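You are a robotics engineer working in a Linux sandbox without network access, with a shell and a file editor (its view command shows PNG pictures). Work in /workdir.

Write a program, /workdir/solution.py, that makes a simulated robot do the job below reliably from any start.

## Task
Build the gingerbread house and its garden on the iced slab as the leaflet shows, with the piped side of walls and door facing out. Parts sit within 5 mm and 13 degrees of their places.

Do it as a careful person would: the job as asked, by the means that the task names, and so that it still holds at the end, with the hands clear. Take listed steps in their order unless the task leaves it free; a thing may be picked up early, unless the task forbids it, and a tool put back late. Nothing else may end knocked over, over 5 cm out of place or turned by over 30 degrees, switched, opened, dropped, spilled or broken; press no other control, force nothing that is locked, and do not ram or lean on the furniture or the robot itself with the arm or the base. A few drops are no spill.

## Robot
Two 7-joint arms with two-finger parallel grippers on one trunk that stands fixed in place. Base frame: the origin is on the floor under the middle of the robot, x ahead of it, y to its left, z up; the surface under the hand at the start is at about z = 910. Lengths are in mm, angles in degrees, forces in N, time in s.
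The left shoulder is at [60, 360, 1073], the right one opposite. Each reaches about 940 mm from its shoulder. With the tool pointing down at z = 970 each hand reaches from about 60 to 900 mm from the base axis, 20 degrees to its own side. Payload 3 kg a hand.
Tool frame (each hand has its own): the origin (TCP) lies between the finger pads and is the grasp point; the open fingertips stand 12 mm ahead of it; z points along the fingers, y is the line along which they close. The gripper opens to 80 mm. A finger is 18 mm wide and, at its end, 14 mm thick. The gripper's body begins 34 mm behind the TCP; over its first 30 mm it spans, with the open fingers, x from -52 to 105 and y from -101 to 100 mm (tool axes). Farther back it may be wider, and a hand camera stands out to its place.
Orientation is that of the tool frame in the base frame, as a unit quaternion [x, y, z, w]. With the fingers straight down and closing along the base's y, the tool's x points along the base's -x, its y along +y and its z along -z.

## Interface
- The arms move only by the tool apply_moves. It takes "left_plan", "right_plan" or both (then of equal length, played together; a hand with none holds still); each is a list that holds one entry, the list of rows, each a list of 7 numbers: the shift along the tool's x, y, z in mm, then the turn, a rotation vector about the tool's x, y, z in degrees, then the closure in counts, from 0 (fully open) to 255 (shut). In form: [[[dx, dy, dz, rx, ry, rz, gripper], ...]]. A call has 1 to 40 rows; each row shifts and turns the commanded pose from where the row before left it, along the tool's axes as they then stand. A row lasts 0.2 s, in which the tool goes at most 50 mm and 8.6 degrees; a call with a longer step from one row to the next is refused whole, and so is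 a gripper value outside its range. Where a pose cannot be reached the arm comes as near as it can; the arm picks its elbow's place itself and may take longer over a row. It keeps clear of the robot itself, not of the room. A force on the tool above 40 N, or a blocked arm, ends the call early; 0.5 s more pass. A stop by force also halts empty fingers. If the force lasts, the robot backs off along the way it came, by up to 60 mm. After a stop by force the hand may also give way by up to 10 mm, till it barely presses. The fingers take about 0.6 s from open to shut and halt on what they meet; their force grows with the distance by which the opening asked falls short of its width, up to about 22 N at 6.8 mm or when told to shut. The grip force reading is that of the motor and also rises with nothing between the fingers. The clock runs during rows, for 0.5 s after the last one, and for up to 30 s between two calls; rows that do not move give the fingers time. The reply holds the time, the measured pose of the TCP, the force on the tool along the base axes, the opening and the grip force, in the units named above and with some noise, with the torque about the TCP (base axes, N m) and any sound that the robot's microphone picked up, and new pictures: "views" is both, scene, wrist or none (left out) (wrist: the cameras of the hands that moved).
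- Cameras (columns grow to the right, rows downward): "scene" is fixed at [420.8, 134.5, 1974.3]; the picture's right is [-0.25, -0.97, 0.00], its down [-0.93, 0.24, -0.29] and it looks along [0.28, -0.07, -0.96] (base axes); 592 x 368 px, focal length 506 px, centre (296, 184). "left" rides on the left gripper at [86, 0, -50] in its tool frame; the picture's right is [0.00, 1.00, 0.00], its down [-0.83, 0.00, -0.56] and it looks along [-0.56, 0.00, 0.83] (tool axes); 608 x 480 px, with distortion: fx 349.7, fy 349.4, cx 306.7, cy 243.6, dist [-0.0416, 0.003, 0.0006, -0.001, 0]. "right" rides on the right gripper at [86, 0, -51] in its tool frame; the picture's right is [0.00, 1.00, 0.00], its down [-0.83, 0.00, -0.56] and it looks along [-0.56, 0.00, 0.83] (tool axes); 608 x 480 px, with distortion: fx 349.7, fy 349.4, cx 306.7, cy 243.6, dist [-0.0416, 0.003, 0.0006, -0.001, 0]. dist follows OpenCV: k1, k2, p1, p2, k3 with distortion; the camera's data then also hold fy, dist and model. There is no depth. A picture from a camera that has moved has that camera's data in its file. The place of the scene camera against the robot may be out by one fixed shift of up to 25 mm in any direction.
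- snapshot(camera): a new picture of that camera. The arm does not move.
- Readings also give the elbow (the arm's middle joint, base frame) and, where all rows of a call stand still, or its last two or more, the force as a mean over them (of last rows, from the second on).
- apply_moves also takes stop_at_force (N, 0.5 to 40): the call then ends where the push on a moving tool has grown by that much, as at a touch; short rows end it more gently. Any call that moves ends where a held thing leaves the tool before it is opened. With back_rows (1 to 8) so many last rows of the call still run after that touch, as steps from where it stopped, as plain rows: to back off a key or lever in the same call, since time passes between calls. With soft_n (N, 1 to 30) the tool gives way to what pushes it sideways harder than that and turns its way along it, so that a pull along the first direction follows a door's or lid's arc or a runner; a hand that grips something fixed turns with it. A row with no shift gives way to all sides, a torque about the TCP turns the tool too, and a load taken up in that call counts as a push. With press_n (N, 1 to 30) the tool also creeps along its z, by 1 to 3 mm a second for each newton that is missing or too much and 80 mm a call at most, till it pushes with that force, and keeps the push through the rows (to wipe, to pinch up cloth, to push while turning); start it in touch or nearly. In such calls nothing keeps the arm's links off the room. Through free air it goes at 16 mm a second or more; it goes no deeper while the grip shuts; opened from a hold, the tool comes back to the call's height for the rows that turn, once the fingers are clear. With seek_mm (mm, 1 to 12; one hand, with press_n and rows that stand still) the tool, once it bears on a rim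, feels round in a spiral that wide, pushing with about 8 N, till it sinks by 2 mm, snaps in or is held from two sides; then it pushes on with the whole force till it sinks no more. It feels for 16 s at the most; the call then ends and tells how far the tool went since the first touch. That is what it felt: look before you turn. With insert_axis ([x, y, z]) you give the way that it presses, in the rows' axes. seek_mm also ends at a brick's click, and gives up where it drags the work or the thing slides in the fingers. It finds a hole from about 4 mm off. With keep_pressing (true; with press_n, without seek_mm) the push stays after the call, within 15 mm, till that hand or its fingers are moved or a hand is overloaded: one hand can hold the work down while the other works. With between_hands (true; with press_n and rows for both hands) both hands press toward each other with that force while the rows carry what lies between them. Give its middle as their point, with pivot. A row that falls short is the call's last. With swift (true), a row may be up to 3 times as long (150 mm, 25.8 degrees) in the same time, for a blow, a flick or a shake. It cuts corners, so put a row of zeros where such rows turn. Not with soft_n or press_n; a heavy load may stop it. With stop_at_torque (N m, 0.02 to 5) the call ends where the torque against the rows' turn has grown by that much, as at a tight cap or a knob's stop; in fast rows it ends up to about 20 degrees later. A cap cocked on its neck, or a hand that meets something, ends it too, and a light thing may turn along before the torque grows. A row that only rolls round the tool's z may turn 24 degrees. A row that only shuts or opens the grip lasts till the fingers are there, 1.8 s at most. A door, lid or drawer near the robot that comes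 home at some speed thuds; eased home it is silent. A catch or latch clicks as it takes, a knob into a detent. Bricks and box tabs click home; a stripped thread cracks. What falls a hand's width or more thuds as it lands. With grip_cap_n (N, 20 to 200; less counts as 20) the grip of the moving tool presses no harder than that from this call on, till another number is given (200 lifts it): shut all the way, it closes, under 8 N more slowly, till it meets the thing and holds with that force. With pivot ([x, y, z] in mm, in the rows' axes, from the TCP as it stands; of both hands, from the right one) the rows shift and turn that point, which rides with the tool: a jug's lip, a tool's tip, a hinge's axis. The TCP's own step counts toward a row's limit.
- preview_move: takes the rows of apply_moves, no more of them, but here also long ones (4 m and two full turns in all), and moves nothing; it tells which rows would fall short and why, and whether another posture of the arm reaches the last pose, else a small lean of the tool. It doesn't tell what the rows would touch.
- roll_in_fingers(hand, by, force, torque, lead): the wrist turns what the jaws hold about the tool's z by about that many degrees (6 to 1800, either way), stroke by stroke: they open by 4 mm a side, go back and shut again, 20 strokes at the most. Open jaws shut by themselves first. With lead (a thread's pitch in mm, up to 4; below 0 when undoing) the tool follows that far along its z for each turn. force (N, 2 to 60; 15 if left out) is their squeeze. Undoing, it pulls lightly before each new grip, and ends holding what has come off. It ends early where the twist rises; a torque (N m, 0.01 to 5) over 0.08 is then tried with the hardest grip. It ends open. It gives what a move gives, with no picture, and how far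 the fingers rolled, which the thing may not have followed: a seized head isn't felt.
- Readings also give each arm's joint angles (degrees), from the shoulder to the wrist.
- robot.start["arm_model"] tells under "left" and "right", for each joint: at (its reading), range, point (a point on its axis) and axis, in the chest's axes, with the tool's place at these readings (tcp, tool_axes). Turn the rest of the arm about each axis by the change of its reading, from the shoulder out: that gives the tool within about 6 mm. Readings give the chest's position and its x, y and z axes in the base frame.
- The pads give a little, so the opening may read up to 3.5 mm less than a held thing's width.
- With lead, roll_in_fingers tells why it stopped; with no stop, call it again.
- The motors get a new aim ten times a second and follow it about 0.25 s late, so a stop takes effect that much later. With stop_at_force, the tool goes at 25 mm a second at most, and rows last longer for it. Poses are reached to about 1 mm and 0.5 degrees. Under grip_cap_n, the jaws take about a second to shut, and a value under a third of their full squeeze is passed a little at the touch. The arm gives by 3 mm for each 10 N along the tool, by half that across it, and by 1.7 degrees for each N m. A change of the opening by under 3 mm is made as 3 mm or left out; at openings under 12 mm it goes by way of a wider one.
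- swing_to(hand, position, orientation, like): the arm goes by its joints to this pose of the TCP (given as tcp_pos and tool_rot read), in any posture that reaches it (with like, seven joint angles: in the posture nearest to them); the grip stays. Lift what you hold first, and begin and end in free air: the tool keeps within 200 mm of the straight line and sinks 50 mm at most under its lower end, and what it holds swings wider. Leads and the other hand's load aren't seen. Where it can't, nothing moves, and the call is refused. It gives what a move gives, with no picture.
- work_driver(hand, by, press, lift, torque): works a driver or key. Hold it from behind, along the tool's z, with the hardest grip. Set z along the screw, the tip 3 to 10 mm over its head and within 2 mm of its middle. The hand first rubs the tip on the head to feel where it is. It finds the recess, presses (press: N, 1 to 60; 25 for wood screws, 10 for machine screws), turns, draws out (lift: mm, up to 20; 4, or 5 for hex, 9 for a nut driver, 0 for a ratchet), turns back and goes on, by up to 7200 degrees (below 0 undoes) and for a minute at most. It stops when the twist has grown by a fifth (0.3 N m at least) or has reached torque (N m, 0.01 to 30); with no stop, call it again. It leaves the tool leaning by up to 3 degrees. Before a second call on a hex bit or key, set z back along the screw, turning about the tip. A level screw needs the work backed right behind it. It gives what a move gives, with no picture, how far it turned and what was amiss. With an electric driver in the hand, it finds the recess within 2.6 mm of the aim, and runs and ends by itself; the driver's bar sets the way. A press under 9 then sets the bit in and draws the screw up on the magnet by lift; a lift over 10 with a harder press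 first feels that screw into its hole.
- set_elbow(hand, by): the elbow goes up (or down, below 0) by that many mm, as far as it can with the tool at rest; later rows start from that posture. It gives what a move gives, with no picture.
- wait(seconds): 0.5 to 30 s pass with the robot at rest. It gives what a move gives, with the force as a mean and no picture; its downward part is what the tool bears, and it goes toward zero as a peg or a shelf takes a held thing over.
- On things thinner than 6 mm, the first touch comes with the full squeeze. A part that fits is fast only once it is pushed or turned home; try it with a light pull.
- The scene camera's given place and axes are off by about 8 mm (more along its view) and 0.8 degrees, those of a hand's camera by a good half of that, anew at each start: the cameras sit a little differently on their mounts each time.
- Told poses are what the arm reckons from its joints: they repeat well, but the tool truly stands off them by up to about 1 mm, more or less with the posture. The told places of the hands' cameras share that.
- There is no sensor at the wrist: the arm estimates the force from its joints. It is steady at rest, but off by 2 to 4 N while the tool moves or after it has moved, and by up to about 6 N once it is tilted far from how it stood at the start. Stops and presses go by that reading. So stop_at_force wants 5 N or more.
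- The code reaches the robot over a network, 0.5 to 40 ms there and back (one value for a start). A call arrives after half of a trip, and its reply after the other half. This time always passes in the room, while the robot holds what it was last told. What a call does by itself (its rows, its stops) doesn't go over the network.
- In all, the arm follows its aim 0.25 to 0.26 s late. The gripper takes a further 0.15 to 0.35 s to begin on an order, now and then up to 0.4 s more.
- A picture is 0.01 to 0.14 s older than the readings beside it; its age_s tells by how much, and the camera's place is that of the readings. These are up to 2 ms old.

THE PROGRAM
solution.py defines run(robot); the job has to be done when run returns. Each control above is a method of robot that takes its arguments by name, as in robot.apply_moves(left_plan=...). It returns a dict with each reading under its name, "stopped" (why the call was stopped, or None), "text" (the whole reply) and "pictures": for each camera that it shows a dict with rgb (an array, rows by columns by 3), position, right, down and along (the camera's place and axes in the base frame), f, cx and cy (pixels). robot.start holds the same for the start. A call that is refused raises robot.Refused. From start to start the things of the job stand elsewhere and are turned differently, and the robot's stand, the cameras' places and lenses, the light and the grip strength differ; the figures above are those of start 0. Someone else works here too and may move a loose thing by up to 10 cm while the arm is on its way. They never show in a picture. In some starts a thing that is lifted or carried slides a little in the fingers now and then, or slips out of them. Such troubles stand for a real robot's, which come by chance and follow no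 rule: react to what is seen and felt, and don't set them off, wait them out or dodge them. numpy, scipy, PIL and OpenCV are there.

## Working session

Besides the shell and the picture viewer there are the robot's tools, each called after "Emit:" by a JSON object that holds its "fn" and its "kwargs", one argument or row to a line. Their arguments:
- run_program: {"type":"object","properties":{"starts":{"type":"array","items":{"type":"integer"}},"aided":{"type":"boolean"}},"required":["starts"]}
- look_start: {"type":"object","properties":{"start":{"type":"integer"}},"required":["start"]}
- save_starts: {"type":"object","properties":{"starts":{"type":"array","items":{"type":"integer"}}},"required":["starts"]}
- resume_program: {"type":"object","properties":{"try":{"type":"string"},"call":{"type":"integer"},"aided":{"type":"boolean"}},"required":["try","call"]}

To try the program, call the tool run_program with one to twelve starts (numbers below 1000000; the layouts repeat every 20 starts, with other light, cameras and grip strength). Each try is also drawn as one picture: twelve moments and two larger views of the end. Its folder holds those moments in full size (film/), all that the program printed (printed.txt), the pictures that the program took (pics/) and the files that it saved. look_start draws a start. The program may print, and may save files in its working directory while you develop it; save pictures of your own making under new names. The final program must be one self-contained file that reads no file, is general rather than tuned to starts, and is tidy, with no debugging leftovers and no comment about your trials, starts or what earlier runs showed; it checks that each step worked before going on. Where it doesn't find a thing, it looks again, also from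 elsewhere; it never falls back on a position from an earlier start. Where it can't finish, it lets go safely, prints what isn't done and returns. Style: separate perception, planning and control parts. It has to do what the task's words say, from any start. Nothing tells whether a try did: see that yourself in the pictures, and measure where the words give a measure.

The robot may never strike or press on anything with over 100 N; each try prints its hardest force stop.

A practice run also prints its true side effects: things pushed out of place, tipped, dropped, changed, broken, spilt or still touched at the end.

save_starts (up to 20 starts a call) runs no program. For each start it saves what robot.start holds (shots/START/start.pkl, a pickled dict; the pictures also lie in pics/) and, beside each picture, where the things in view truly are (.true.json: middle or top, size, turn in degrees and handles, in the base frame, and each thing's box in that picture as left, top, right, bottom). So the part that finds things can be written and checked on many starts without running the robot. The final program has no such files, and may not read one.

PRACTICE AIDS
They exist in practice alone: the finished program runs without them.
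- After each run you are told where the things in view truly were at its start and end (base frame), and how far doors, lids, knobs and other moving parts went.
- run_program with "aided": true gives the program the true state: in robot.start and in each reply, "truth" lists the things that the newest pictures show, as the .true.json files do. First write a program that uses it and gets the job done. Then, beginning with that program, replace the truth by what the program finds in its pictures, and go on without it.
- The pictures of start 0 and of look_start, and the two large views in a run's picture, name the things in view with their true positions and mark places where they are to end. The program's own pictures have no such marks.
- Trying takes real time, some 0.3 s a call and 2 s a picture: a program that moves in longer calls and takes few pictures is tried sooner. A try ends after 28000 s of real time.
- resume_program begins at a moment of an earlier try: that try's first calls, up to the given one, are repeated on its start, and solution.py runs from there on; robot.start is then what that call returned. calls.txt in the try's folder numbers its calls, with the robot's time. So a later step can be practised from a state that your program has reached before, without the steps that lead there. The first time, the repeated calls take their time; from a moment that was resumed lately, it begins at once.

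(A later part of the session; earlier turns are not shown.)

```bash
cd /workdir; ls; wc -l src/*; cat w/build.sh; cat src/a_geometry.py
```

```text
pics
runs
shots
solution.py
src
src_ctx3
src_ctx4
start0
w
  222 src/a_geometry.py
  268 src/b_kit.py
  336 src/c_vision.py
  396 src/d_planning.py
  203 src/e_control.py
  255 src/f_finding.py
  294 src/g_job.py
 1974 total
#!/bin/bash
cd /workdir
cat src/[a-y]_*.py > solution.py
for x in "$@"; do cat w/$x.py >> solution.py; done
python -c "import ast;ast.parse(open('solution.py').read())" && wc -l solution.py
"""Builds the gingerbread house and its garden on the iced slab, in the leaflet's order.

Both hand cameras are first calibrated on the slab's pattern of slots. The slab is drawn within
easy reach of both arms, every part is found, carried over its place, measured there by both
cameras, set in and checked, and at the end the slab is pushed back to where it stood.

Lengths are in mm, angles in degrees, and a pose is a 4 x 4 matrix in the base frame.
"""
import contextlib
import functools
import itertools
from dataclasses import dataclass

import cv2
import numpy as np
from scipy.spatial import ConvexHull
from scipy.spatial.transform import Rotation

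# --------------------------------------------------------------------------------------------
# Geometry
# --------------------------------------------------------------------------------------------

UP = np.array([0.0, 0.0, 1.0])
inverse = np.linalg.inv


def shift(x=0.0, y=0.0, z=0.0):
    pose = np.eye(4)
    pose[:3, 3] = x, y, z
    return pose


def twist(step):
    """The pose for a shift followed by a rotation vector, given as six numbers."""
    pose = shift(*step[:3])
    pose[:3, :3] = cv2.Rodrigues(np.radians(step[3:]))[0]
    return pose


def untwist(pose):
    return np.r_[pose[:3, 3], Rotation.from_matrix(pose[:3, :3]).as_rotvec(degrees=True)]


def turn(x=0.0, y=0.0, z=0.0):
    return twist([0.0, 0.0, 0.0, x, y, z])


def apply(pose, points):
    """Points moved by a pose, or by each pose of a stack."""
    origin = pose[:3, 3] if pose.ndim == 2 else pose[:, None, :3, 3]
    return np.asarray(points, float) @ np.swapaxes(pose[..., :3, :3], -1, -2) + origin


def placed_at(point, pose):
    """The orientation of a pose at another point."""
    moved = pose.copy()
    moved[:3, 3] = point
    return moved


def about(point, pose):
    """A turn carried out about a point."""
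    return shift(*point) @ pose @ shift(*-np.asarray(point))


def dot(a, b):
    return (a * b).sum(-1, keepdims=True)


def unit(vector):
    return vector / np.maximum(np.linalg.norm(vector, axis=-1, keepdims=True), 1e-9)


def angle_between(a, b):
    return np.degrees(np.arccos(np.clip(dot(unit(a), unit(b))[..., 0], -1, 1)))


def heading(vector):
    return np.degrees(np.arctan2(vector[1], vector[0]))


def aligning(a, b):
    """The least turn that takes the direction a to b."""
    return turn(*(unit(np.cross(a, b)) * angle_between(a, b)))


def spread_turns(count):
    """Orientations spread evenly over all that there are."""
    steps = np.arange(count) + 0.5
    radii = np.sqrt([steps / count, 1 - steps / count])
    angles = 2 * np.pi * steps / [[np.sqrt(2)], [1.533751168755]]
    poses = np.tile(np.eye(4), (count, 1, 1))
    poses[:, :3, :3] = Rotation.from_quat(np.c_[(radii * np.sin(angles)).T, (radii * np.cos(angles)).T]).as_matrix()
    return poses


ANY_TURNS = spread_turns(1500)


def box(x, y, z):
    return np.array(list(itertools.product(x, y, z)), float)


def plate(outline, thickness=7.0):
    """A convex outline in (y, z), thickened along x."""
    return np.array([(x, y, z) for x in (-thickness / 2, thickness / 2) for y, z in outline], float)


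def lathe(profile, sides=16):
    """A convex profile in (radius, z), turned about z."""
    angles = np.arange(sides) * 2 * np.pi / sides
    return np.array([(r * np.cos(a), r * np.sin(a), z) for r, z in profile for a in angles])


def mirrored(pieces):
    """Coloured pieces together with their mirror images in y."""
    return pieces + [(colour, corners * [1, -1, 1]) for colour, corners in pieces]


class Shape:
    """A rigid shape made of convex pieces, each given as (colour, corner points).

    Its edges may be rounded by a bevel. Piping and stripes only count for its looks.
    """

    def __init__(self, pieces, bevel=0.0):
        self.pieces, self.bevel = pieces, bevel
        self.colours = np.array([colour for colour, _ in pieces])
        self.hulls = [ConvexHull(corners) for _, corners in pieces]
        planes = [np.unique(hull.equations.round(5), axis=0) for hull in self.hulls]
        self.planes = np.array([np.resize(p, (max(map(len, planes)), 4)) for p in planes])
        self.solid = ~np.isin(self.colours, ("piping", "stripe"))
        self.piece_middles = np.array([corners.mean(0) for _, corners in pieces])
        self.piece_radii = np.array([np.linalg.norm(c - c.mean(0), axis=1).max() for _, c in pieces])
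        self.corners = np.vstack([corners for _, corners in itertools.compress(pieces, self.solid)])
        self.middle = (self.corners.min(0) + self.corners.max(0)) / 2
        self.radius = np.linalg.norm(self.corners - self.middle, axis=1).max()

    def distance(self, points):
        """A lower bound of each point's distance from the shape, negative inside it."""
        planes = self.planes[self.solid]
        heights = points @ planes[..., :3].reshape(-1, 3).T + planes[..., 3].ravel()
        return heights.reshape(len(points), *planes.shape[:2]).max(2).min(1)

    def edges(self):
        """Points along the exposed edges, their directions, both faces' normals and their colours."""
        rows = []
        for colour, hull in zip(self.colours, self.hulls):
            for face, others in enumerate(hull.neighbors):
                for corner, other in enumerate(others):
                    normals = hull.equations[[face, other], :3]
                    if other < face or normals[0] @ normals[1] > 0.9999:
                        continue
                    a, b = hull.points[np.delete(hull.simplices[face], corner)]
                    count = round(np.linalg.norm(b - a) / 2.5)
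                    rows += [(a + (b - a) * (k + 0.5) / count, unit(b - a), normals, colour) for k in range(count)]
        columns = [np.array(column) for column in zip(*rows)]
        exposed = self.distance(columns[0]) > -0.01
        return [column[exposed] for column in columns]

    def cloud(self):
        """Points that cover the surface, for clearance checks."""
        spacing = 3.0 if self.radius < 100 else 7.0
        points = []
        for hull in itertools.compress(self.hulls, self.solid):
            for a, b, c in hull.points[hull.simplices]:
                count = int(max(np.linalg.norm([b - a, c - a, c - b], axis=1)) / spacing) + 1
                u, v = np.triu_indices(count + 1)
                points.append(a + (u[:, None] * (b - a) + (count - v)[:, None] * (c - a)) / count)
        points = np.vstack(points)
        points = points[np.unique(np.round(points / spacing), axis=0, return_index=True)[1]]
        return np.vstack([self.corners, points[self.distance(points) > -0.5]])

    def hit(self, origin, rays):
        """Where unit rays from one origin first enter the shape: distance and piece."""
        towards = self.piece_middles - origin
        along = rays @ towards.T
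        ray, piece = np.nonzero((towards ** 2).sum(1) - along ** 2 < self.piece_radii ** 2)
        planes = self.planes[piece]
        slope = np.einsum("nmk,nk->nm", planes[..., :3], rays[ray]) + 1e-12
        cross = -(planes[..., :3] @ origin + planes[..., 3]) / slope
        enter = np.where(slope < 0, cross, -np.inf).max(1)
        met = (enter > 25) & (enter < np.where(slope > 0, cross, np.inf).min(1))
        depth = np.full(along.shape, np.inf)
        depth[ray[met], piece[met]] = enter[met]
        return depth.min(1), depth.argmin(1)


class Thing:
    """A shape at its believed pose, known by some of its colours. It moves with its carrier."""

    def __init__(self, name, shape, colours=(), pose=None):
        self.name, self.shape, self.colours = name, shape, colours
        self.carrier, self.local = None, pose

    @property
    def pose(self):
        return self.local if self.carrier is None else self.carrier.pose @ self.local

    @pose.setter
    def pose(self, pose):
        self.local = pose if self.carrier is None else inverse(self.carrier.pose) @ pose

    @property
    def middle(self):
        return apply(self.pose, self.shape.middle)

    @property
    def known(self):
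        return self.local is not None

    def put_on(self, carrier):
        pose = self.pose
        self.carrier = carrier
        self.pose = pose

    def forget(self):
        self.carrier = self.local = None
```

```bash
cd /workdir; cat src/b_kit.py
```

```text
# --------------------------------------------------------------------------------------------
# The kit. A flat part's frame lies in the middle of its foot, with the piped face towards -x.
# The slab's frame lies on the icing, in the middle of the house.
# --------------------------------------------------------------------------------------------

TABLE = 910.0
SLAB_HEIGHT = 18.0
SLOT_DEPTH = 8.0
FINGERTIP = 12.0
ACROSS, UPRIGHT = (0, 1, 0), (0, 0, 1)


def slot(x, y, size_x, size_y):
    return "dark", box((x - size_x / 2, x + size_x / 2), (y - size_y / 2, y + size_y / 2), (-1, 0))


def spot(x, y, radius):
    return "dark", lathe([(radius, -1), (radius, 0)], 16 if radius > 8 else 12) + [x, y, 0]


def square(half_width, heights):
    return box((-half_width, half_width), (-half_width, half_width), heights)


def window(y, z):
    return "piping", box((-4.1, -3), y, z)


def bead(colour, start, end, width=2.2):
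    """A line piped on the face between two points in (y, z)."""
    aside = unit(np.subtract(end, start))[::-1] * [width / 2, -width / 2]
    return colour, plate([start - aside, start + aside, end + aside, end - aside], 1.0) - [3.6, 0, 0]


def on_both_faces(pieces):
    return pieces + [(colour, corners * [-1, 1, 1]) for colour, corners in pieces]


def arch(radius, steps):
    return [(radius * np.cos(a), 34 + radius * np.sin(a)) for a in np.linspace(0, np.pi, steps + 1)]


def tree(colour, top, joint):
    """A tree biscuit: two halves with a slit between them, joined between two heights."""
    tiers = [[(15.9, 0), (15.9, 10.8)], [(15.9, 10.8), (29.3, 12.2), (29.1, 13.7), (17.1, 34.3)],
             [(17.1, 34.3), (23.3, 35), (22.9, 36.5), (12.1, 55)], [(12.1, 55), (16.3, 55.7), (16.1, 57.2), top]]
    halves = [(colour, plate(tier + [(4.25, tier[0][1]), (4.25, tier[-1][1])])) for tier in tiers]
    dashes = [bead("stripe", *ends) for ends in (((7, 20.3), (23, 17.3)), ((7, 41.3), (18.3, 38.7)), ((6.8, 61.3), (12, 58.7)))]
    return Shape(mirrored(halves + on_both_faces(dashes)) + [(colour, box((-3.5, 3.5), (-4.3, 4.3), joint))], 0.8)


def scallops(cusps, bulge):
    """A row of piped scallops along the top of a roof panel."""
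    line = [(cusps + rise, x + along) for x in range(-52, 52, 13) for along, rise in ((0, 0), (4.2, bulge), (8.8, bulge))]
    beads = [bead("piping", *ends, 1.8) for ends in itertools.pairwise([*line, (cusps, 52)])]
    return [(colour, apply(shift(z=2.7) @ turn(y=90), corners)) for colour, corners in beads]


def banded(colour, radius, length, band_colour, bands, width):
    """A rod along z with coloured bands round it."""
    rings = [(band_colour, lathe([(radius + 0.1, z - width / 2), (radius + 0.1, z + width / 2)], 12)) for z in bands]
    return Shape([(colour, lathe([(radius, 0), (radius, length)], 12))] + rings)


SLAB = Shape(
    [("white", box((-164.5, 79.5), (-130, 130), (-SLAB_HEIGHT, -0.02))),
     *[("black", box(x, y, (-SLAB_HEIGHT, -2))) for x, y in (
         ((-166.5, -164), (-132, 132)), ((79, 81.5), (-132, 132)), ((-164, 79), (-132, -129)), ((-164, 79), (129, 132)))],
     slot(42, 0, 8.5, 105.5), slot(-42, 0, 8.5, 105.5), slot(-53.5, 0, 8.5, 33.5), slot(10, -86, 23.5, 23.5),
     slot(-80, 94, 8.5, 33.5), slot(-80, 94, 33.5, 8.5)]
    + mirrored([slot(0, 46, 84, 8.5), slot(-149, 74, 8.5, 61.5), spot(-149, 26, 5.75)])
    + [spot(-97, y, 11.9) for y in (-40, -75, -110)]
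    + [spot(-67 - 15 * k, 4 if k % 2 else -4, 5.95) for k in range(7)])
GABLE = Shape(mirrored([
    ("brown", plate([(0, 0), (52, 0), (52, 58.3), (7.2, 93), (0, 85.6)])),
    ("brown", plate([(52, 46.3), (63, 56.7), (59, 65.4), (57.6, 65.7), (52, 58.3)])),
    window((25.4, 43), (23.4, 45))]), 0.9)
STAR = box((-4,), range(-6, 7, 2), range(60, 73, 2))
SIDE_WALL = Shape([("brown", box((-3.5, 3.5), (-37.3, 37.3), (0, 56)))]
                  + mirrored([window((7.3, 27), (21.3, 43))]), 0.9)
DOOR = Shape([("brown", plate([(16, 0), (-16, 0)] + arch(16, 8)))]
             + [bead("piping", *ends) for ends in itertools.pairwise([(12.2, 9), *arch(12.2, 6), (-12.2, 9)])], 0.9)
FENCE = Shape([("brown", box((-3.5, 3.5), (-30, 30), (0, 30)))]
              + [("brown", plate([(y - 6, 30), (y + 6, 30), (y, 38)])) for y in range(-24, 25, 12)]
              + on_both_faces([bead("piping", (y, 10.5), (y, 32)) for y in range(-24, 25, 12)]
                              + [bead("piping", (-27, 20), (27, 20))]), 0.5)
GREEN_TREE = tree("green", (8.3, 69), (0, 36.5))
WHITE_TREE = tree("white", (4.3, 78), (37.5, 78))
CHIMNEY = Shape([("brown", square(11, (0, 102))), ("white", square(11.2, (102, 111)))]
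                + [("piping", square(11.5, (z - 0.6, z + 0.6))) for z in range(20, 93, 12)], 1.2)
ROOF = Shape([("brown", box((-55, 55), (-25, 25), (0, 6))), ("pink", lathe([(9, 5), (9, 22), (7, 24)]))]
             + mirrored(scallops(5.2, 3.8) + scallops(17.2, 3.8)), 0.8)
STICK = banded("white", 5, 62, "stripe", np.arange(6) * 10 + 6, 5)
WAFER = banded("wood", 6.5, 112, "chocolate", np.arange(9) * 12 + 8, 3.6)
GUMDROPS = {colour: Shape([(colour, lathe([(10, 0), (11, 1), (10.4, 15), (7.2, 22)]))])
            for colour in ("red", "green", "yellow")}

RACK = Shape([("wood", box((-256, 30), (-192, 73), (-12, 0))), ("wood", box((-252, 26), (-188, 69), (0, 8)))])
BOARD = Shape([("wood", box((-113, 177), (-44, 225), (-12, 0))), ("wood", box((-15, 15), (110, 203), (0, 14))),
               ("wood", box((48, 168), (-7, 7), (0, 4.5)))]
              + mirrored([("wood", box((x - 4, x + 4), (7, 12.5), (0, 14))) for x in (72, 144)]))
BACKDROP = Shape([("white", np.vstack([box((110, 500), (-290, 290), (-SLAB_HEIGHT,)),
                                       box((270, 500), (-290, 290), (230,))]))])


@functools.lru_cache(maxsize=None)
def hand_shape(gap):
    """The gripper, its camera and the wrist in the tool frame, at a given opening."""
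    y = gap / 2
    fingers = mirrored([
        ("hand", box((-9, 9), (y, y + 14), (-6, 12))),
        ("hand", np.vstack([box((-9, 9), (y, y + 14), (-6,)), box((-10.5, 10.5), (y + 8, y + 26), (-24, -36))]))])
    camera = [(x, y, z) for x, z in ((70, -70), (82, -87), (107, -70), (95, -52)) for y in (-19, 19)]
    return Shape(fingers + [("hand", corners) for corners in (
        np.vstack([box((-18, 18), (-98, 98), (-34,)), box((-23, 23), (-102, 102), (-45, -110))]),
        box((-52, -20), (-19, 19), (-46, -88)),
        np.array(camera, float),
        np.vstack([box((20,), (-7, 7), (-92, -104)), box((80,), (-7, 7), (-70, -82))]),
        lathe([(48, -100), (48, -260)], 8))])


@dataclass(frozen=True, eq=False)
class Grip:
    """A way to hold a part: the tool's pose in the part's frame."""
    pose: np.ndarray
    width: float
    cost: float


@dataclass(frozen=True, eq=False)
class Kind:
    """What is known of a sort of part: its looks, its symmetries, how it is held and how it may lie.

    The fingers shut fully on a hard biscuit, but only to a given opening on what they would crush.
    """
    shape: Shape
    colours: tuple
    symmetries: np.ndarray
    grips: list
    rests: list
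    opening: float = 0.0

    @property
    def round(self):
        return len(self.symmetries) > 12

    @property
    def two_faced(self):
        """Whether it looks alike from opposite sides, however it lies."""
        return len(self.symmetries) in (2, 48)


def pinches(closing, width, points, tilts, backs=(0,), cost=0.0, towards=-UP):
    """Grips at points, coming from a direction tilted about the closing line, the TCP a little back."""
    grips = []
    for (rank, point), tilt, back, flip in itertools.product(enumerate(points), tilts, backs, (1, -1)):
        y, z = flip * np.asarray(closing, float), apply(turn(*np.multiply(closing, tilt)), towards)
        pose = shift(*(point - back * z))
        pose[:3, :3] = np.c_[np.cross(y, z), y, z]
        grips.append(Grip(pose, width, cost + 0.3 * rank + (tilt / 35) ** 2 + back / 5))
    return grips


def spins(count):
    return np.array([turn(z=360 * k / count) for k in range(count)])


def rod_symmetries(length):
    return np.concatenate([spins(24), spins(24) @ about((0, 0, length / 2), turn(y=180))])


def by_faces(points):
    return pinches((1, 0, 0), 7, points, range(-45, 46, 15))


def by_edges(width, points):
    return pinches(ACROSS, width, points, (-15, 15, *range(-60, 61, 10)), cost=1.0)


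def off_the_table(closing, width, points, face=(1, 0, 0)):
    """Grips by the edges for a flat part that lies on either face."""
    return [grip for side in (1, -1) for grip in
            pinches(closing, width, points, range(-40, 41, 20), (5, 9.5), 2.0, side * np.array(face))]


FLAT_RESTS = [turn(), turn(y=90), turn(y=-90)]
TREE_EDGES = [grip for width, height in ((58.5, 13), (46.5, 36), (32, 0.5)) for grip in off_the_table(ACROSS, width, [(0, 0, height)])]
GABLES = Kind(GABLE, ("brown", "piping"), spins(1),
              by_faces([(0, 0, 72), (0, 0, 78), (0, -20, 66), (0, 20, 66)])
              + off_the_table(UPRIGHT, 66, [(0, -50, 33), (0, 50, 33)]), FLAT_RESTS)
SIDE_WALLS = Kind(SIDE_WALL, ("brown", "piping"), spins(1),
                  by_faces([(0, 0, 43), (0, 0, 48), (0, -14, 46), (0, 14, 46)]) + off_the_table(ACROSS, 74.6, [(0, 0, 10)])
                  + off_the_table(UPRIGHT, 56, [(0, -30, 28), (0, 30, 28)]), FLAT_RESTS)
DOORS = Kind(DOOR, ("brown", "piping"), spins(1),
             by_edges(32, [(x, 0, z) for x in (-2, -4, -6, -7.5) for z in (27, 31)])
             + off_the_table(ACROSS, 32, [(0, 0, 4), (0, 0, 24)]), FLAT_RESTS)
FENCES = Kind(FENCE, ("brown", "piping"), spins(2),
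              by_faces([(0, 0, 27)]) + by_edges(60, [(0, 0, 24), (0, 0, 28)])
              + off_the_table(ACROSS, 60, [(0, 0, 4), (0, 0, 22)]) + off_the_table(UPRIGHT, 38, [(0, 18, 19)]), FLAT_RESTS[:2])
GREEN_TREES = Kind(GREEN_TREE, ("green", "stripe"), spins(2), by_faces([(0, 0, 54), (0, 0, 60)]) + TREE_EDGES, FLAT_RESTS[:2])
WHITE_TREES = Kind(WHITE_TREE, ("white", "stripe"), spins(2), by_faces([(0, 16, 54), (0, 16, 59), (0, 0, 68)]) + TREE_EDGES,
                   FLAT_RESTS[:2])
CHIMNEYS = Kind(CHIMNEY, ("brown", "piping"), spins(4),
                pinches(ACROSS, 22, [(0, 0, 92), (0, 0, 100)], range(0, 61, 15))
                + pinches(ACROSS, 22, [(0, 0, 40), (0, 0, 15)], (-30, 0, 30), (3,), 2.0, (1, 0, 0)), [turn(), turn(y=90)])
ROOFS = Kind(ROOF, ("brown", "piping", "pink"), spins(2),
             [grip for spin in spins(12)[:6] for grip in
              pinches(spin[:3, 1], 18, [(0, 0, 17)], (0, -15, 15, -28, 28, -38, 38, -48, 48), backs=(4, 7, 9.5))]
             + off_the_table(ACROSS, 50, [(25, 0, 3), (42, 0, 3)], UP), [turn(), turn(y=180)])
STICKS = Kind(STICK, ("stripe",), rod_symmetries(62),
              pinches(ACROSS, 10, [(0, 0, 49), (0, 0, 55)], range(0, 61, 15))
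              + pinches(ACROSS, 10, [(0, 0, 12)], (-30, 0, 30), (8.5,), 2.0, (1, 0, 0)), [turn(), turn(y=90)], 8.2)
WAFERS = Kind(WAFER, ("chocolate", "wood"), rod_symmetries(112),
              pinches(ACROSS, 13, [(0, 0, z) for z in (56, 44, 68, 32, 80)], range(0, 46, 15), backs=(7.5, 9),
                      towards=(1, 0, 0)), [turn(y=90)], 12.3)
GUMDROP_KINDS = {colour: Kind(shape, (colour,), spins(24),
                              pinches(ACROSS, 21, [(0, 0, 9)], range(0, 81, 10), backs=(7, 9)),
                              [turn(), turn(y=90), turn(y=180)], 18.5) for colour, shape in GUMDROPS.items()}


class Part(Thing):
    """A part of the kit: where the kit holds it, where it belongs on the slab and how it gets there.

    On its way in it is lined up at each of the stages, given as offsets from its seat.
    """

    def __init__(self, name, kind, tray, home, seat, stages=((0, 0, SLOT_DEPTH + 3),)):
        super().__init__(name, kind.shape, kind.colours)
        self.kind, self.tray, self.home, self.opening = kind, tray, home, kind.opening
        self.seat, self.stages = shift(z=-SLOT_DEPTH) @ seat, np.array(stages, float)


class World:
    """Everything on the table, with the parts in the order of the leaflet's steps."""

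    def __init__(self):
        self.slab = Thing("slab", SLAB, ("dark",))
        self.backdrop = Thing("leaflet", BACKDROP)
        self.rack = rack = Thing("rack", RACK, ("wood",))
        self.board = board = Thing("board", BOARD, ("wood",))
        between_gables, over_tree = ((0, 0, 70), (0, 0, 11)), ((0, 0, 73), (0, 0, 11))
        self.parts = [
            Part("plain gable", GABLES, rack, shift(), shift(42) @ turn(z=180)),
            Part("star gable", GABLES, rack, shift(-45), shift(-42)),
            Part("left side wall", SIDE_WALLS, rack, shift(-90), shift(0, 46) @ turn(z=-90), between_gables),
            Part("right side wall", SIDE_WALLS, rack, shift(-135), shift(0, -46) @ turn(z=90), between_gables),
            Part("chimney", CHIMNEYS, board, shift(), shift(10, -86)),
            Part("door", DOORS, rack, shift(-150, -135), shift(-53.5), ((-45, 0, 25), (0, 0, 11))),
            Part("right roof panel", ROOFS, board, shift(108, 90, 10), shift(0, -32.2, 73.6) @ turn(x=37.6), ((0, 0, 14),)),
            Part("left roof panel", ROOFS, board, shift(108, 175, 10), shift(0, 32.2, 73.6) @ turn(x=-37.6), ((0, 0, 14),)),
            Part("wafer roll", WAFERS, board, None, shift(-56, 0, 94.8) @ turn(y=90), ((0, 0, 14),)),
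            Part("green tree", GREEN_TREES, rack, shift(0, -135), shift(-80, 94)),
            Part("white tree", WHITE_TREES, rack, shift(-75, -135), shift(-80, 94) @ turn(z=90), over_tree),
            *[Part(f"{colour} gumdrop", GUMDROP_KINDS[colour], board, None, shift(-97, y))
              for colour, y in (("red", -40), ("green", -75), ("yellow", -110))],
            Part("right fence", FENCES, rack, shift(-225), shift(-149, -74)),
            Part("left fence", FENCES, rack, shift(-180), shift(-149, 74)),
            Part("left stick", STICKS, board, shift(0, 180), shift(-149, 26)),
            Part("right stick", STICKS, board, shift(0, 130), shift(-149, -26))]

    def scene(self, *left_out):
        things = [self.slab, self.rack, self.board, *self.parts]
        return [thing for thing in things if thing.known and thing not in left_out]

    def load(self, carrier):
        return [part for part in self.parts if part.carrier is carrier]
```

```bash
cd /workdir; cat src/c_vision.py
```

```text
# --------------------------------------------------------------------------------------------
# Perception: pictures, colours, coarse search and edge fitting
# --------------------------------------------------------------------------------------------

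CAMERA_IN_TOOL = shift(86.05, 0, -51) @ turn(z=90) @ turn(x=-34.23)
LOOKALIKES = {
    "dark": ("black", "brown", "chocolate", "green", "hand", "red", "stripe"),
    "chocolate": ("black", "brown", "dark", "hand"),
    "brown": ("black", "chocolate", "dark", "piping", "red", "stripe"),
    "piping": ("", "black", "dark", "green", "hand", "pink", "white", "wood", "yellow"),
    "white": ("", "hand", "pink", "piping"),
    "wood": ("brown", "chocolate", "green", "yellow"),
    "pink": ("", "red", "white"),
    "stripe": ("brown", "chocolate", "dark", "hand", "red"),
    "red": ("dark", "hand", "stripe"), "green": ("hand", "stripe"), "yellow": ("hand", "piping")}
CLOSE_UP = 170.0


def ramp(values, zero_at, one_at):
    return np.clip((values - zero_at) / (one_at - zero_at), 0, 1)


class Offset:
    """An unknown small correction of a pose, with its expected spread in mm and degrees."""

    def __init__(self, spread):
        self.spread = np.maximum(spread, 1e-4)
        self.value = np.zeros(6)


class Camera:
    """What is learnt about a hand camera: how it sits on its mount, and how it shows white."""

    def __init__(self):
        self.mount = Offset([4, 4, 8, 0.5, 0.5, 0.5])
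        self.gains = np.ones(3, np.float32)


class Shot:
    """One picture, together with the hands as they stood when it was taken."""

    def __init__(self, picture, camera, hands=()):
        self.rgb, self.camera, self.hands = np.asarray(picture["rgb"], np.float32), camera, list(hands)
        left, _, right = np.linalg.svd(np.array([picture["right"], picture["down"], picture["along"]], float).T)
        self.told = shift(*picture["position"])
        self.told[:3, :3] = left @ right
        self.focal = np.array([picture["f"], picture.get("fy", picture["f"])])
        self.centre = np.array([picture["cx"], picture["cy"]])
        self.distortion = np.asarray(picture.get("dist", np.zeros(5)), float)
        self.error = Offset([0.35, 0.35, 0.35, 0.03, 0.03, 0.03])
        self.cues = {}

    @property
    def pose(self):
        return self.told @ twist(self.camera.mount.value) @ twist(self.error.value)

    def project(self, points):
        local = apply(inverse(self.pose), points)
        x, y = np.moveaxis(np.clip(local[..., :2] / np.maximum(local[..., 2:], 1), -2, 2), -1, 0)
        k1, k2, p1, p2, k3 = self.distortion
        r2 = x * x + y * y
        gain = 1 + r2 * (k1 + r2 * (k2 + r2 * k3))
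        flat = np.stack([x * gain + 2 * p1 * x * y + p2 * (r2 + 2 * x * x),
                         y * gain + p1 * (r2 + 2 * y * y) + 2 * p2 * x * y], -1)
        return flat * self.focal + self.centre

    def shows(self, pixels, border=4):
        return ((pixels > border) & (pixels < np.array(self.rgb.shape[1::-1]) - 1 - border)).all(-1)

    def cue(self, colour):
        """For each pixel, from 0 to 1, how much it looks like the given colour of the kit."""
        if colour not in self.cues:
            self.cues[colour] = colour_cue(cv2.GaussianBlur(self.rgb, (0, 0), 0.6) * self.camera.gains, colour)
        return self.cues[colour]


def colour_cue(rgb, colour):
    red, green, blue = np.moveaxis(np.log(rgb + 12), -1, 0)
    warmth, yellowness = red - green, green - blue
    grey = rgb.mean(2)
    if colour in ("dark", "chocolate"):
        surround = cv2.morphologyEx(grey, cv2.MORPH_CLOSE, np.ones((61, 61) if colour == "dark" else (15, 15), np.uint8))
        return ramp(grey / (surround + 1), 0.65, 0.35) if colour == "dark" else ramp(grey / (surround + 1), 0.8, 0.5)
    if colour in ("brown", "piping"):
        brown = ramp(warmth - 0.4 * yellowness, 0.18, 0.38) * ramp(warmth - yellowness, 1.0, 0.6)
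        return brown if colour == "brown" else 1 - brown
    if colour == "red":
        return ramp(warmth - yellowness, 0.25, 0.65)
    if colour == "stripe":
        return ramp(cv2.morphologyEx(warmth - 0.8 * np.maximum(yellowness, 0), cv2.MORPH_TOPHAT, np.ones((31, 31), np.uint8)), 0.1, 0.4)
    if colour == "green":
        return ramp(-warmth, 0.15, 0.45)
    if colour == "yellow":
        return ramp(yellowness - 1.3 * warmth, 0.45, 0.75) * ramp(-warmth, 0.4, 0.2)
    if colour == "wood":
        return ramp(yellowness - 0.3 * warmth, 0.14, 0.28)
    if colour == "pink":
        return ramp(warmth - yellowness, 0.12, 0.25) * ramp(yellowness, 0.15, 0.0)
    return ramp(np.abs(warmth) + np.abs(yellowness), 0.36, 0.16) * ramp(grey, 50, 90)


def sample(image, pixels):
    pixels = pixels.astype(np.float32)
    return cv2.remap(image, pixels[..., 0], pixels[..., 1], cv2.INTER_LINEAR)


def cast(things, origin, points):
    """What the lines of sight through points meet first: its distance, its index and its colour."""
    rays = unit(points - origin)
    depth, owner, colour = np.full(len(rays), np.inf), np.full(len(rays), -1), np.full(len(rays), "", "U12")
    for index, thing in enumerate(things):
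        pose = thing.pose
        distance, piece = thing.shape.hit(apply(inverse(pose), origin), rays @ pose[:3, :3])
        nearer = distance < depth
        depth[nearer], owner[nearer], colour[nearer] = distance[nearer], index, thing.shape.colours[piece[nearer]]
    return depth, owner, colour


def outline(thing, colour, others, eye, focal=350.0):
    """The points of a thing's edges that part one of its colours from other colours, seen from eye.

    Returns the points in the thing's frame, and for each a step out of the colour: one pixel,
    or in a close-up about half a millimetre.
    """
    local, directions, normals, colours = thing.shape.edges
    local_eye = apply(inverse(thing.pose), eye)
    keep = (np.einsum("nfk,nk->nf", normals, local_eye - local).max(1) > 0) & (colours == colour)
    local, normals, sight = local[keep], normals[keep], local[keep] - local_eye
    distance = np.linalg.norm(sight, axis=1)
    across = unit(np.cross(sight, directions[keep])) * np.maximum(distance, CLOSE_UP)[:, None] / focal
    probes = apply(thing.pose, local + np.array([-1.2, -0.1, 0.1, 2.5, -2.5, 1.2])[:, None, None] * across)
    depth, owner, met = (a.reshape(6, -1) for a in cast([thing, *others], eye, probes.reshape(-1, 3)))
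    inside = (owner == 0) & (met == colour)
    outside = ~np.isin(met, (colour, *LOOKALIKES[colour])) & ((owner == 0) | (depth > distance - 4))
    forwards = inside[0] & inside[1] & outside[2] & outside[3]
    backwards = inside[5] & inside[2] & outside[1] & outside[4]
    across = across * np.where(forwards, 1, -1)[:, None]
    rounding = unit(across) - normals.sum(1) / (1 + dot(normals[:, 0], normals[:, 1]))
    on_silhouette = np.where(forwards, owner[2], owner[1]) != 0
    local = local + thing.shape.bevel * on_silhouette[:, None] * dot(rounding, unit(across)) * unit(across)
    return local[forwards | backwards], across[forwards | backwards]


def edge_slopes(points, normals, camera, focal, frame):
    """How far edge points move in a picture as they shift along and turn about a frame's axes."""
    seen = apply(inverse(camera), points)
    pull = normals * focal / seen[:, 2:]
    pull = np.c_[pull, -(pull * seen[:, :2]).sum(1) / seen[:, 2]] @ camera[:3, :3].T @ frame[:3, :3]
    return np.c_[pull, np.radians(np.cross(apply(inverse(frame), points), pull))]


class EdgeMatch:
    """The outline of one of a thing's colours, paired with the edges that a picture shows near it."""

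    def __init__(self, thing, colour, others, shot, reach):
        self.thing, self.colour, self.shot = thing, colour, shot
        local, across = outline(thing, colour, [*others, *shot.hands], shot.pose[:3, 3], shot.focal[0])
        pixels = shot.project(apply(thing.pose, local))
        seen = shot.shows(pixels)
        self.expected = int(seen.sum())
        self.local, self.normals, self.targets = np.zeros((0, 3)), np.zeros((0, 2)), np.zeros((0, 2))
        if self.expected:
            local, pixels = local[seen], pixels[seen]
            normals = self.image_normals(local, across[seen], pixels)
            offsets, found = self.find_edges(pixels, normals, reach)
            self.local, self.normals = local[found], (normals / dot(normals, normals))[found]
            self.targets = (pixels + normals * offsets[:, None])[found]

    def image_normals(self, local, across, pixels):
        sight = local - apply(inverse(self.thing.pose), self.shot.pose[:3, 3])
        along = self.shot.project(apply(self.thing.pose, local + np.cross(unit(sight), across))) - pixels
        outwards = self.shot.project(apply(self.thing.pose, local + across)) - pixels
        normals = unit(along[:, ::-1] * [1, -1])
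        return normals * np.sign(dot(normals, outwards)) * np.maximum(CLOSE_UP / np.sqrt(dot(sight, sight)), 1)

    def find_edges(self, pixels, normals, reach):
        """Along each normal: where the colour ends, first by its cue and then by the light's mix."""
        steps = np.arange(-reach - 2, reach + 2.01, 0.5)
        cue = sample(self.shot.cue(self.colour), pixels[:, None] + steps[:, None] * normals[:, None])
        kernel = np.array([[1, 1, 1, 1, 0, -1, -1, -1, -1]], np.float32) / 4
        drop, steps = cv2.filter2D(cue, -1, kernel)[:, 4:-4], steps[4:-4]
        best = (drop * np.exp(-0.4 * (steps / reach) ** 2)).argmax(1)
        rows = np.arange(len(best))
        fine = steps[best][:, None] + np.arange(-3, 3.01, 0.25)
        light = (sample(self.shot.rgb, pixels[:, None] + fine[..., None] * normals[:, None]) / 255) ** 2
        contrast = unit(light[:, -8:].mean(1) - light[:, :8].mean(1))
        profile = np.einsum("nsk,nk->ns", light, contrast)
        slope = cv2.GaussianBlur(profile[:, 4:] - profile[:, :-4], (7, 1), 1.5)
        peak = slope[:, 2:-2].argmax(1) + 2
        before, top, after = (slope[rows, peak + k] for k in (-1, 0, 1))
        between = np.clip(0.5 * (before - after) / np.minimum(before - 2 * top + after, -1e-6), -1, 1)
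        return fine[rows, peak + 2] + 0.25 * between, drop[rows, best] > 0.35

    def residuals(self):
        return ((self.shot.project(apply(self.thing.pose, self.local)) - self.targets) * self.normals).sum(1)

    @property
    def matched(self):
        return int((np.abs(self.residuals()) < 1.2).sum())

    def slopes(self, frame):
        return edge_slopes(apply(self.thing.pose, self.local), self.normals, self.shot.pose, self.shot.focal, frame)


class Unknown:
    """A thing whose pose is to be fitted, and how it may move along and about a frame's axes."""

    def __init__(self, thing, spread, frame=None):
        self.thing, self.offset = thing, Offset(spread)
        self.frame = shift(*thing.middle) if frame is None else frame
        self.local = inverse(self.frame) @ thing.pose
        self.expected = self.matched = 0

    @property
    def support(self):
        """The share of the expected outline that the pictures bear out."""
        return self.matched / max(self.expected, 12)

    def update(self):
        self.thing.pose = self.frame @ twist(self.offset.value) @ self.local


def fit(unknowns, shots, scene, reaches=(6, 4, 2.5, 2), calibrate=False):
    """Moves things, and within their own accuracy the cameras, till outlines and pictures agree."""
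    offsets = [unknown.offset for unknown in unknowns] + [shot.error for shot in shots]
    offsets += list({shot.camera.mount for shot in shots}) if calibrate else []
    column = {offset: slice(6 * k, 6 * k + 6) for k, offset in enumerate(offsets)}
    stiffness = np.concatenate([offset.spread for offset in offsets]) ** -2.0
    for reach in reaches:
        matches = [(unknown, EdgeMatch(unknown.thing, colour, [t for t in scene if t is not unknown.thing], shot, reach))
                   for unknown in unknowns for colour in unknown.thing.colours for shot in shots]
        for tolerance in (reach / 2, reach / 3, reach / 4, reach / 4):
            normal = np.diag(stiffness)
            gradient = stiffness * np.concatenate([offset.value for offset in offsets])
            for unknown, match in matches:
                residuals = match.residuals()
                slopes = np.zeros((len(residuals), len(stiffness)))
                slopes[:, column[unknown.offset]] = match.slopes(unknown.frame @ shift(*unknown.offset.value[:3]))
                for offset in (match.shot.error, match.shot.camera.mount):
                    if offset in column:
                        slopes[:, column[offset]] = -match.slopes(match.shot.pose)
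                weights = 1 / (tolerance ** 2 + residuals ** 2) / (1 + (residuals / (3 * tolerance)) ** 2)
                normal += slopes.T @ (slopes * weights[:, None])
                gradient += slopes.T @ (residuals * weights)
            step = np.linalg.solve(normal, -gradient)
            for offset in offsets:
                offset.value = offset.value + step[column[offset]]
            for unknown in unknowns:
                unknown.update()
    for unknown in unknowns:
        unknown.matches = [match for owner, match in matches if owner is unknown]
        unknown.expected = sum(match.expected for match in unknown.matches)
        unknown.matched = sum(match.matched for match in unknown.matches)
    return unknowns[0].support


def fill(canvas, pixels, value):
    cv2.fillConvexPoly(canvas, cv2.convexHull(np.int32(np.round(pixels * 8))), value, shift=3)


class Clues:
    """What pictures say for and against each colour, apart from the things that are known."""

    def __init__(self, shots, scene):
        self.shots, self.scene, self.maps = shots, scene, {}

    def evidence(self, shot, colour):
        """From -1 to 1; zero where a hand is in the way or a known thing explains the colour."""
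        if (shot, colour) not in self.maps:
            silent, back = np.zeros(shot.rgb.shape[:2], np.uint8), inverse(shot.pose)
            for thing in [*self.scene, *shot.hands]:
                for piece_colour, corners in thing.shape.pieces:
                    if piece_colour in (colour, "hand", *LOOKALIKES[colour]):
                        points = apply(thing.pose, corners)
                        if apply(back, points)[:, 2].min() > 15:
                            fill(silent, shot.project(points), 1)
            self.maps[shot, colour] = (2 * shot.cue(colour) - 1) * (cv2.dilate(silent, np.ones((7, 7), np.uint8)) == 0)
        return self.maps[shot, colour]


class Floor:
    """A picture's evidence for a colour, laid out on a level plane round a centre."""

    def __init__(self, clues, shot, colour, centre, half_size, cell):
        self.colour, self.centre, self.cell, self.eye = colour, centre, cell, shot.pose[:3, 3]
        self.half = int(half_size / cell)
        steps = np.arange(-self.half, self.half + 1) * cell
        self.evidence = sample(clues.evidence(shot, colour), shot.project(centre + np.dstack(np.meshgrid(steps, steps, [0]))))

    def cells(self, points):
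        """Where points fall on the plane as the camera sees them, in cells from its centre."""
        sight = points - self.eye
        on_plane = self.eye + sight * (self.centre[2] - self.eye[2]) / np.minimum(sight[..., 2:], -1)
        return (on_plane - self.centre)[..., :2] / self.cell

    def agreement(self, shape, pose, rim):
        """How well the patches that a shape shows of this colour fit, for each cell of its middle."""
        middle = self.cells(apply(pose, shape.middle))
        cells, grow = self.cells(apply(pose, shape.corners)) - middle, max(1, round(rim / self.cell))
        half = min(int(np.abs(cells).max()) + grow + 1, self.half)
        inside, whole = np.zeros((2, 2 * half + 1, 2 * half + 1), np.uint8)
        fill(whole, cells + half, 1)
        rows, columns = np.nonzero(whole)
        ground = self.centre + np.c_[columns - half + middle[0], rows - half + middle[1], 0 * rows] * self.cell
        depth, _, colours = cast([Thing("trial", shape, pose=pose)], self.eye, ground)
        inside[rows, columns], whole[rows, columns] = colours == self.colour, np.isfinite(depth)
        around = cv2.dilate(inside, np.ones((2 * grow + 1,) * 2, np.uint8)) - inside
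        if inside.sum() < 0.65 * whole.sum():
            around *= whole
        template = np.float32(inside / max(inside.sum(), 1) - around / max(around.sum(), 1)) / 2
        return cv2.filter2D(self.evidence, -1, template, borderType=cv2.BORDER_CONSTANT)


def sweep(shape, colour, clues, centre, turns, radius, lifts=(0,), cell=1.5, rim=4):
    """Tries a shape at each given orientation, with its middle anywhere near centre.

    Returns (score, pose) for the best place at each orientation, best first. Each picture
    adds up to 1 to the score.
    """
    half_size = radius + 1.5 * shape.radius + 2 * max(np.abs(lifts))
    floors = [Floor(clues, shot, colour, centre, half_size, cell) for shot in clues.shots
              if shot.shows(shot.project(centre), -350 * radius / np.linalg.norm(shot.pose[:3, 3] - centre))]
    steps = np.arange(-radius, radius + cell / 2, cell)
    middles = centre + np.stack(np.meshgrid(steps, steps, lifts), -1).reshape(len(steps), -1, 3)
    lookups = [floor.cells(middles) + floor.half for floor in floors]
    results = []
    for orientation in turns:
        pose = placed_at(centre, orientation) @ shift(*-shape.middle)
        scores = np.zeros(middles.shape[:2])
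        for floor, lookup in zip(floors, lookups):
            scores += sample(floor.agreement(shape, pose, rim), lookup)
        best = np.unravel_index(scores.argmax(), scores.shape)
        results.append((float(scores[best]), shift(*middles[best] - centre) @ pose))
    return sorted(results, key=lambda result: -result[0])
```

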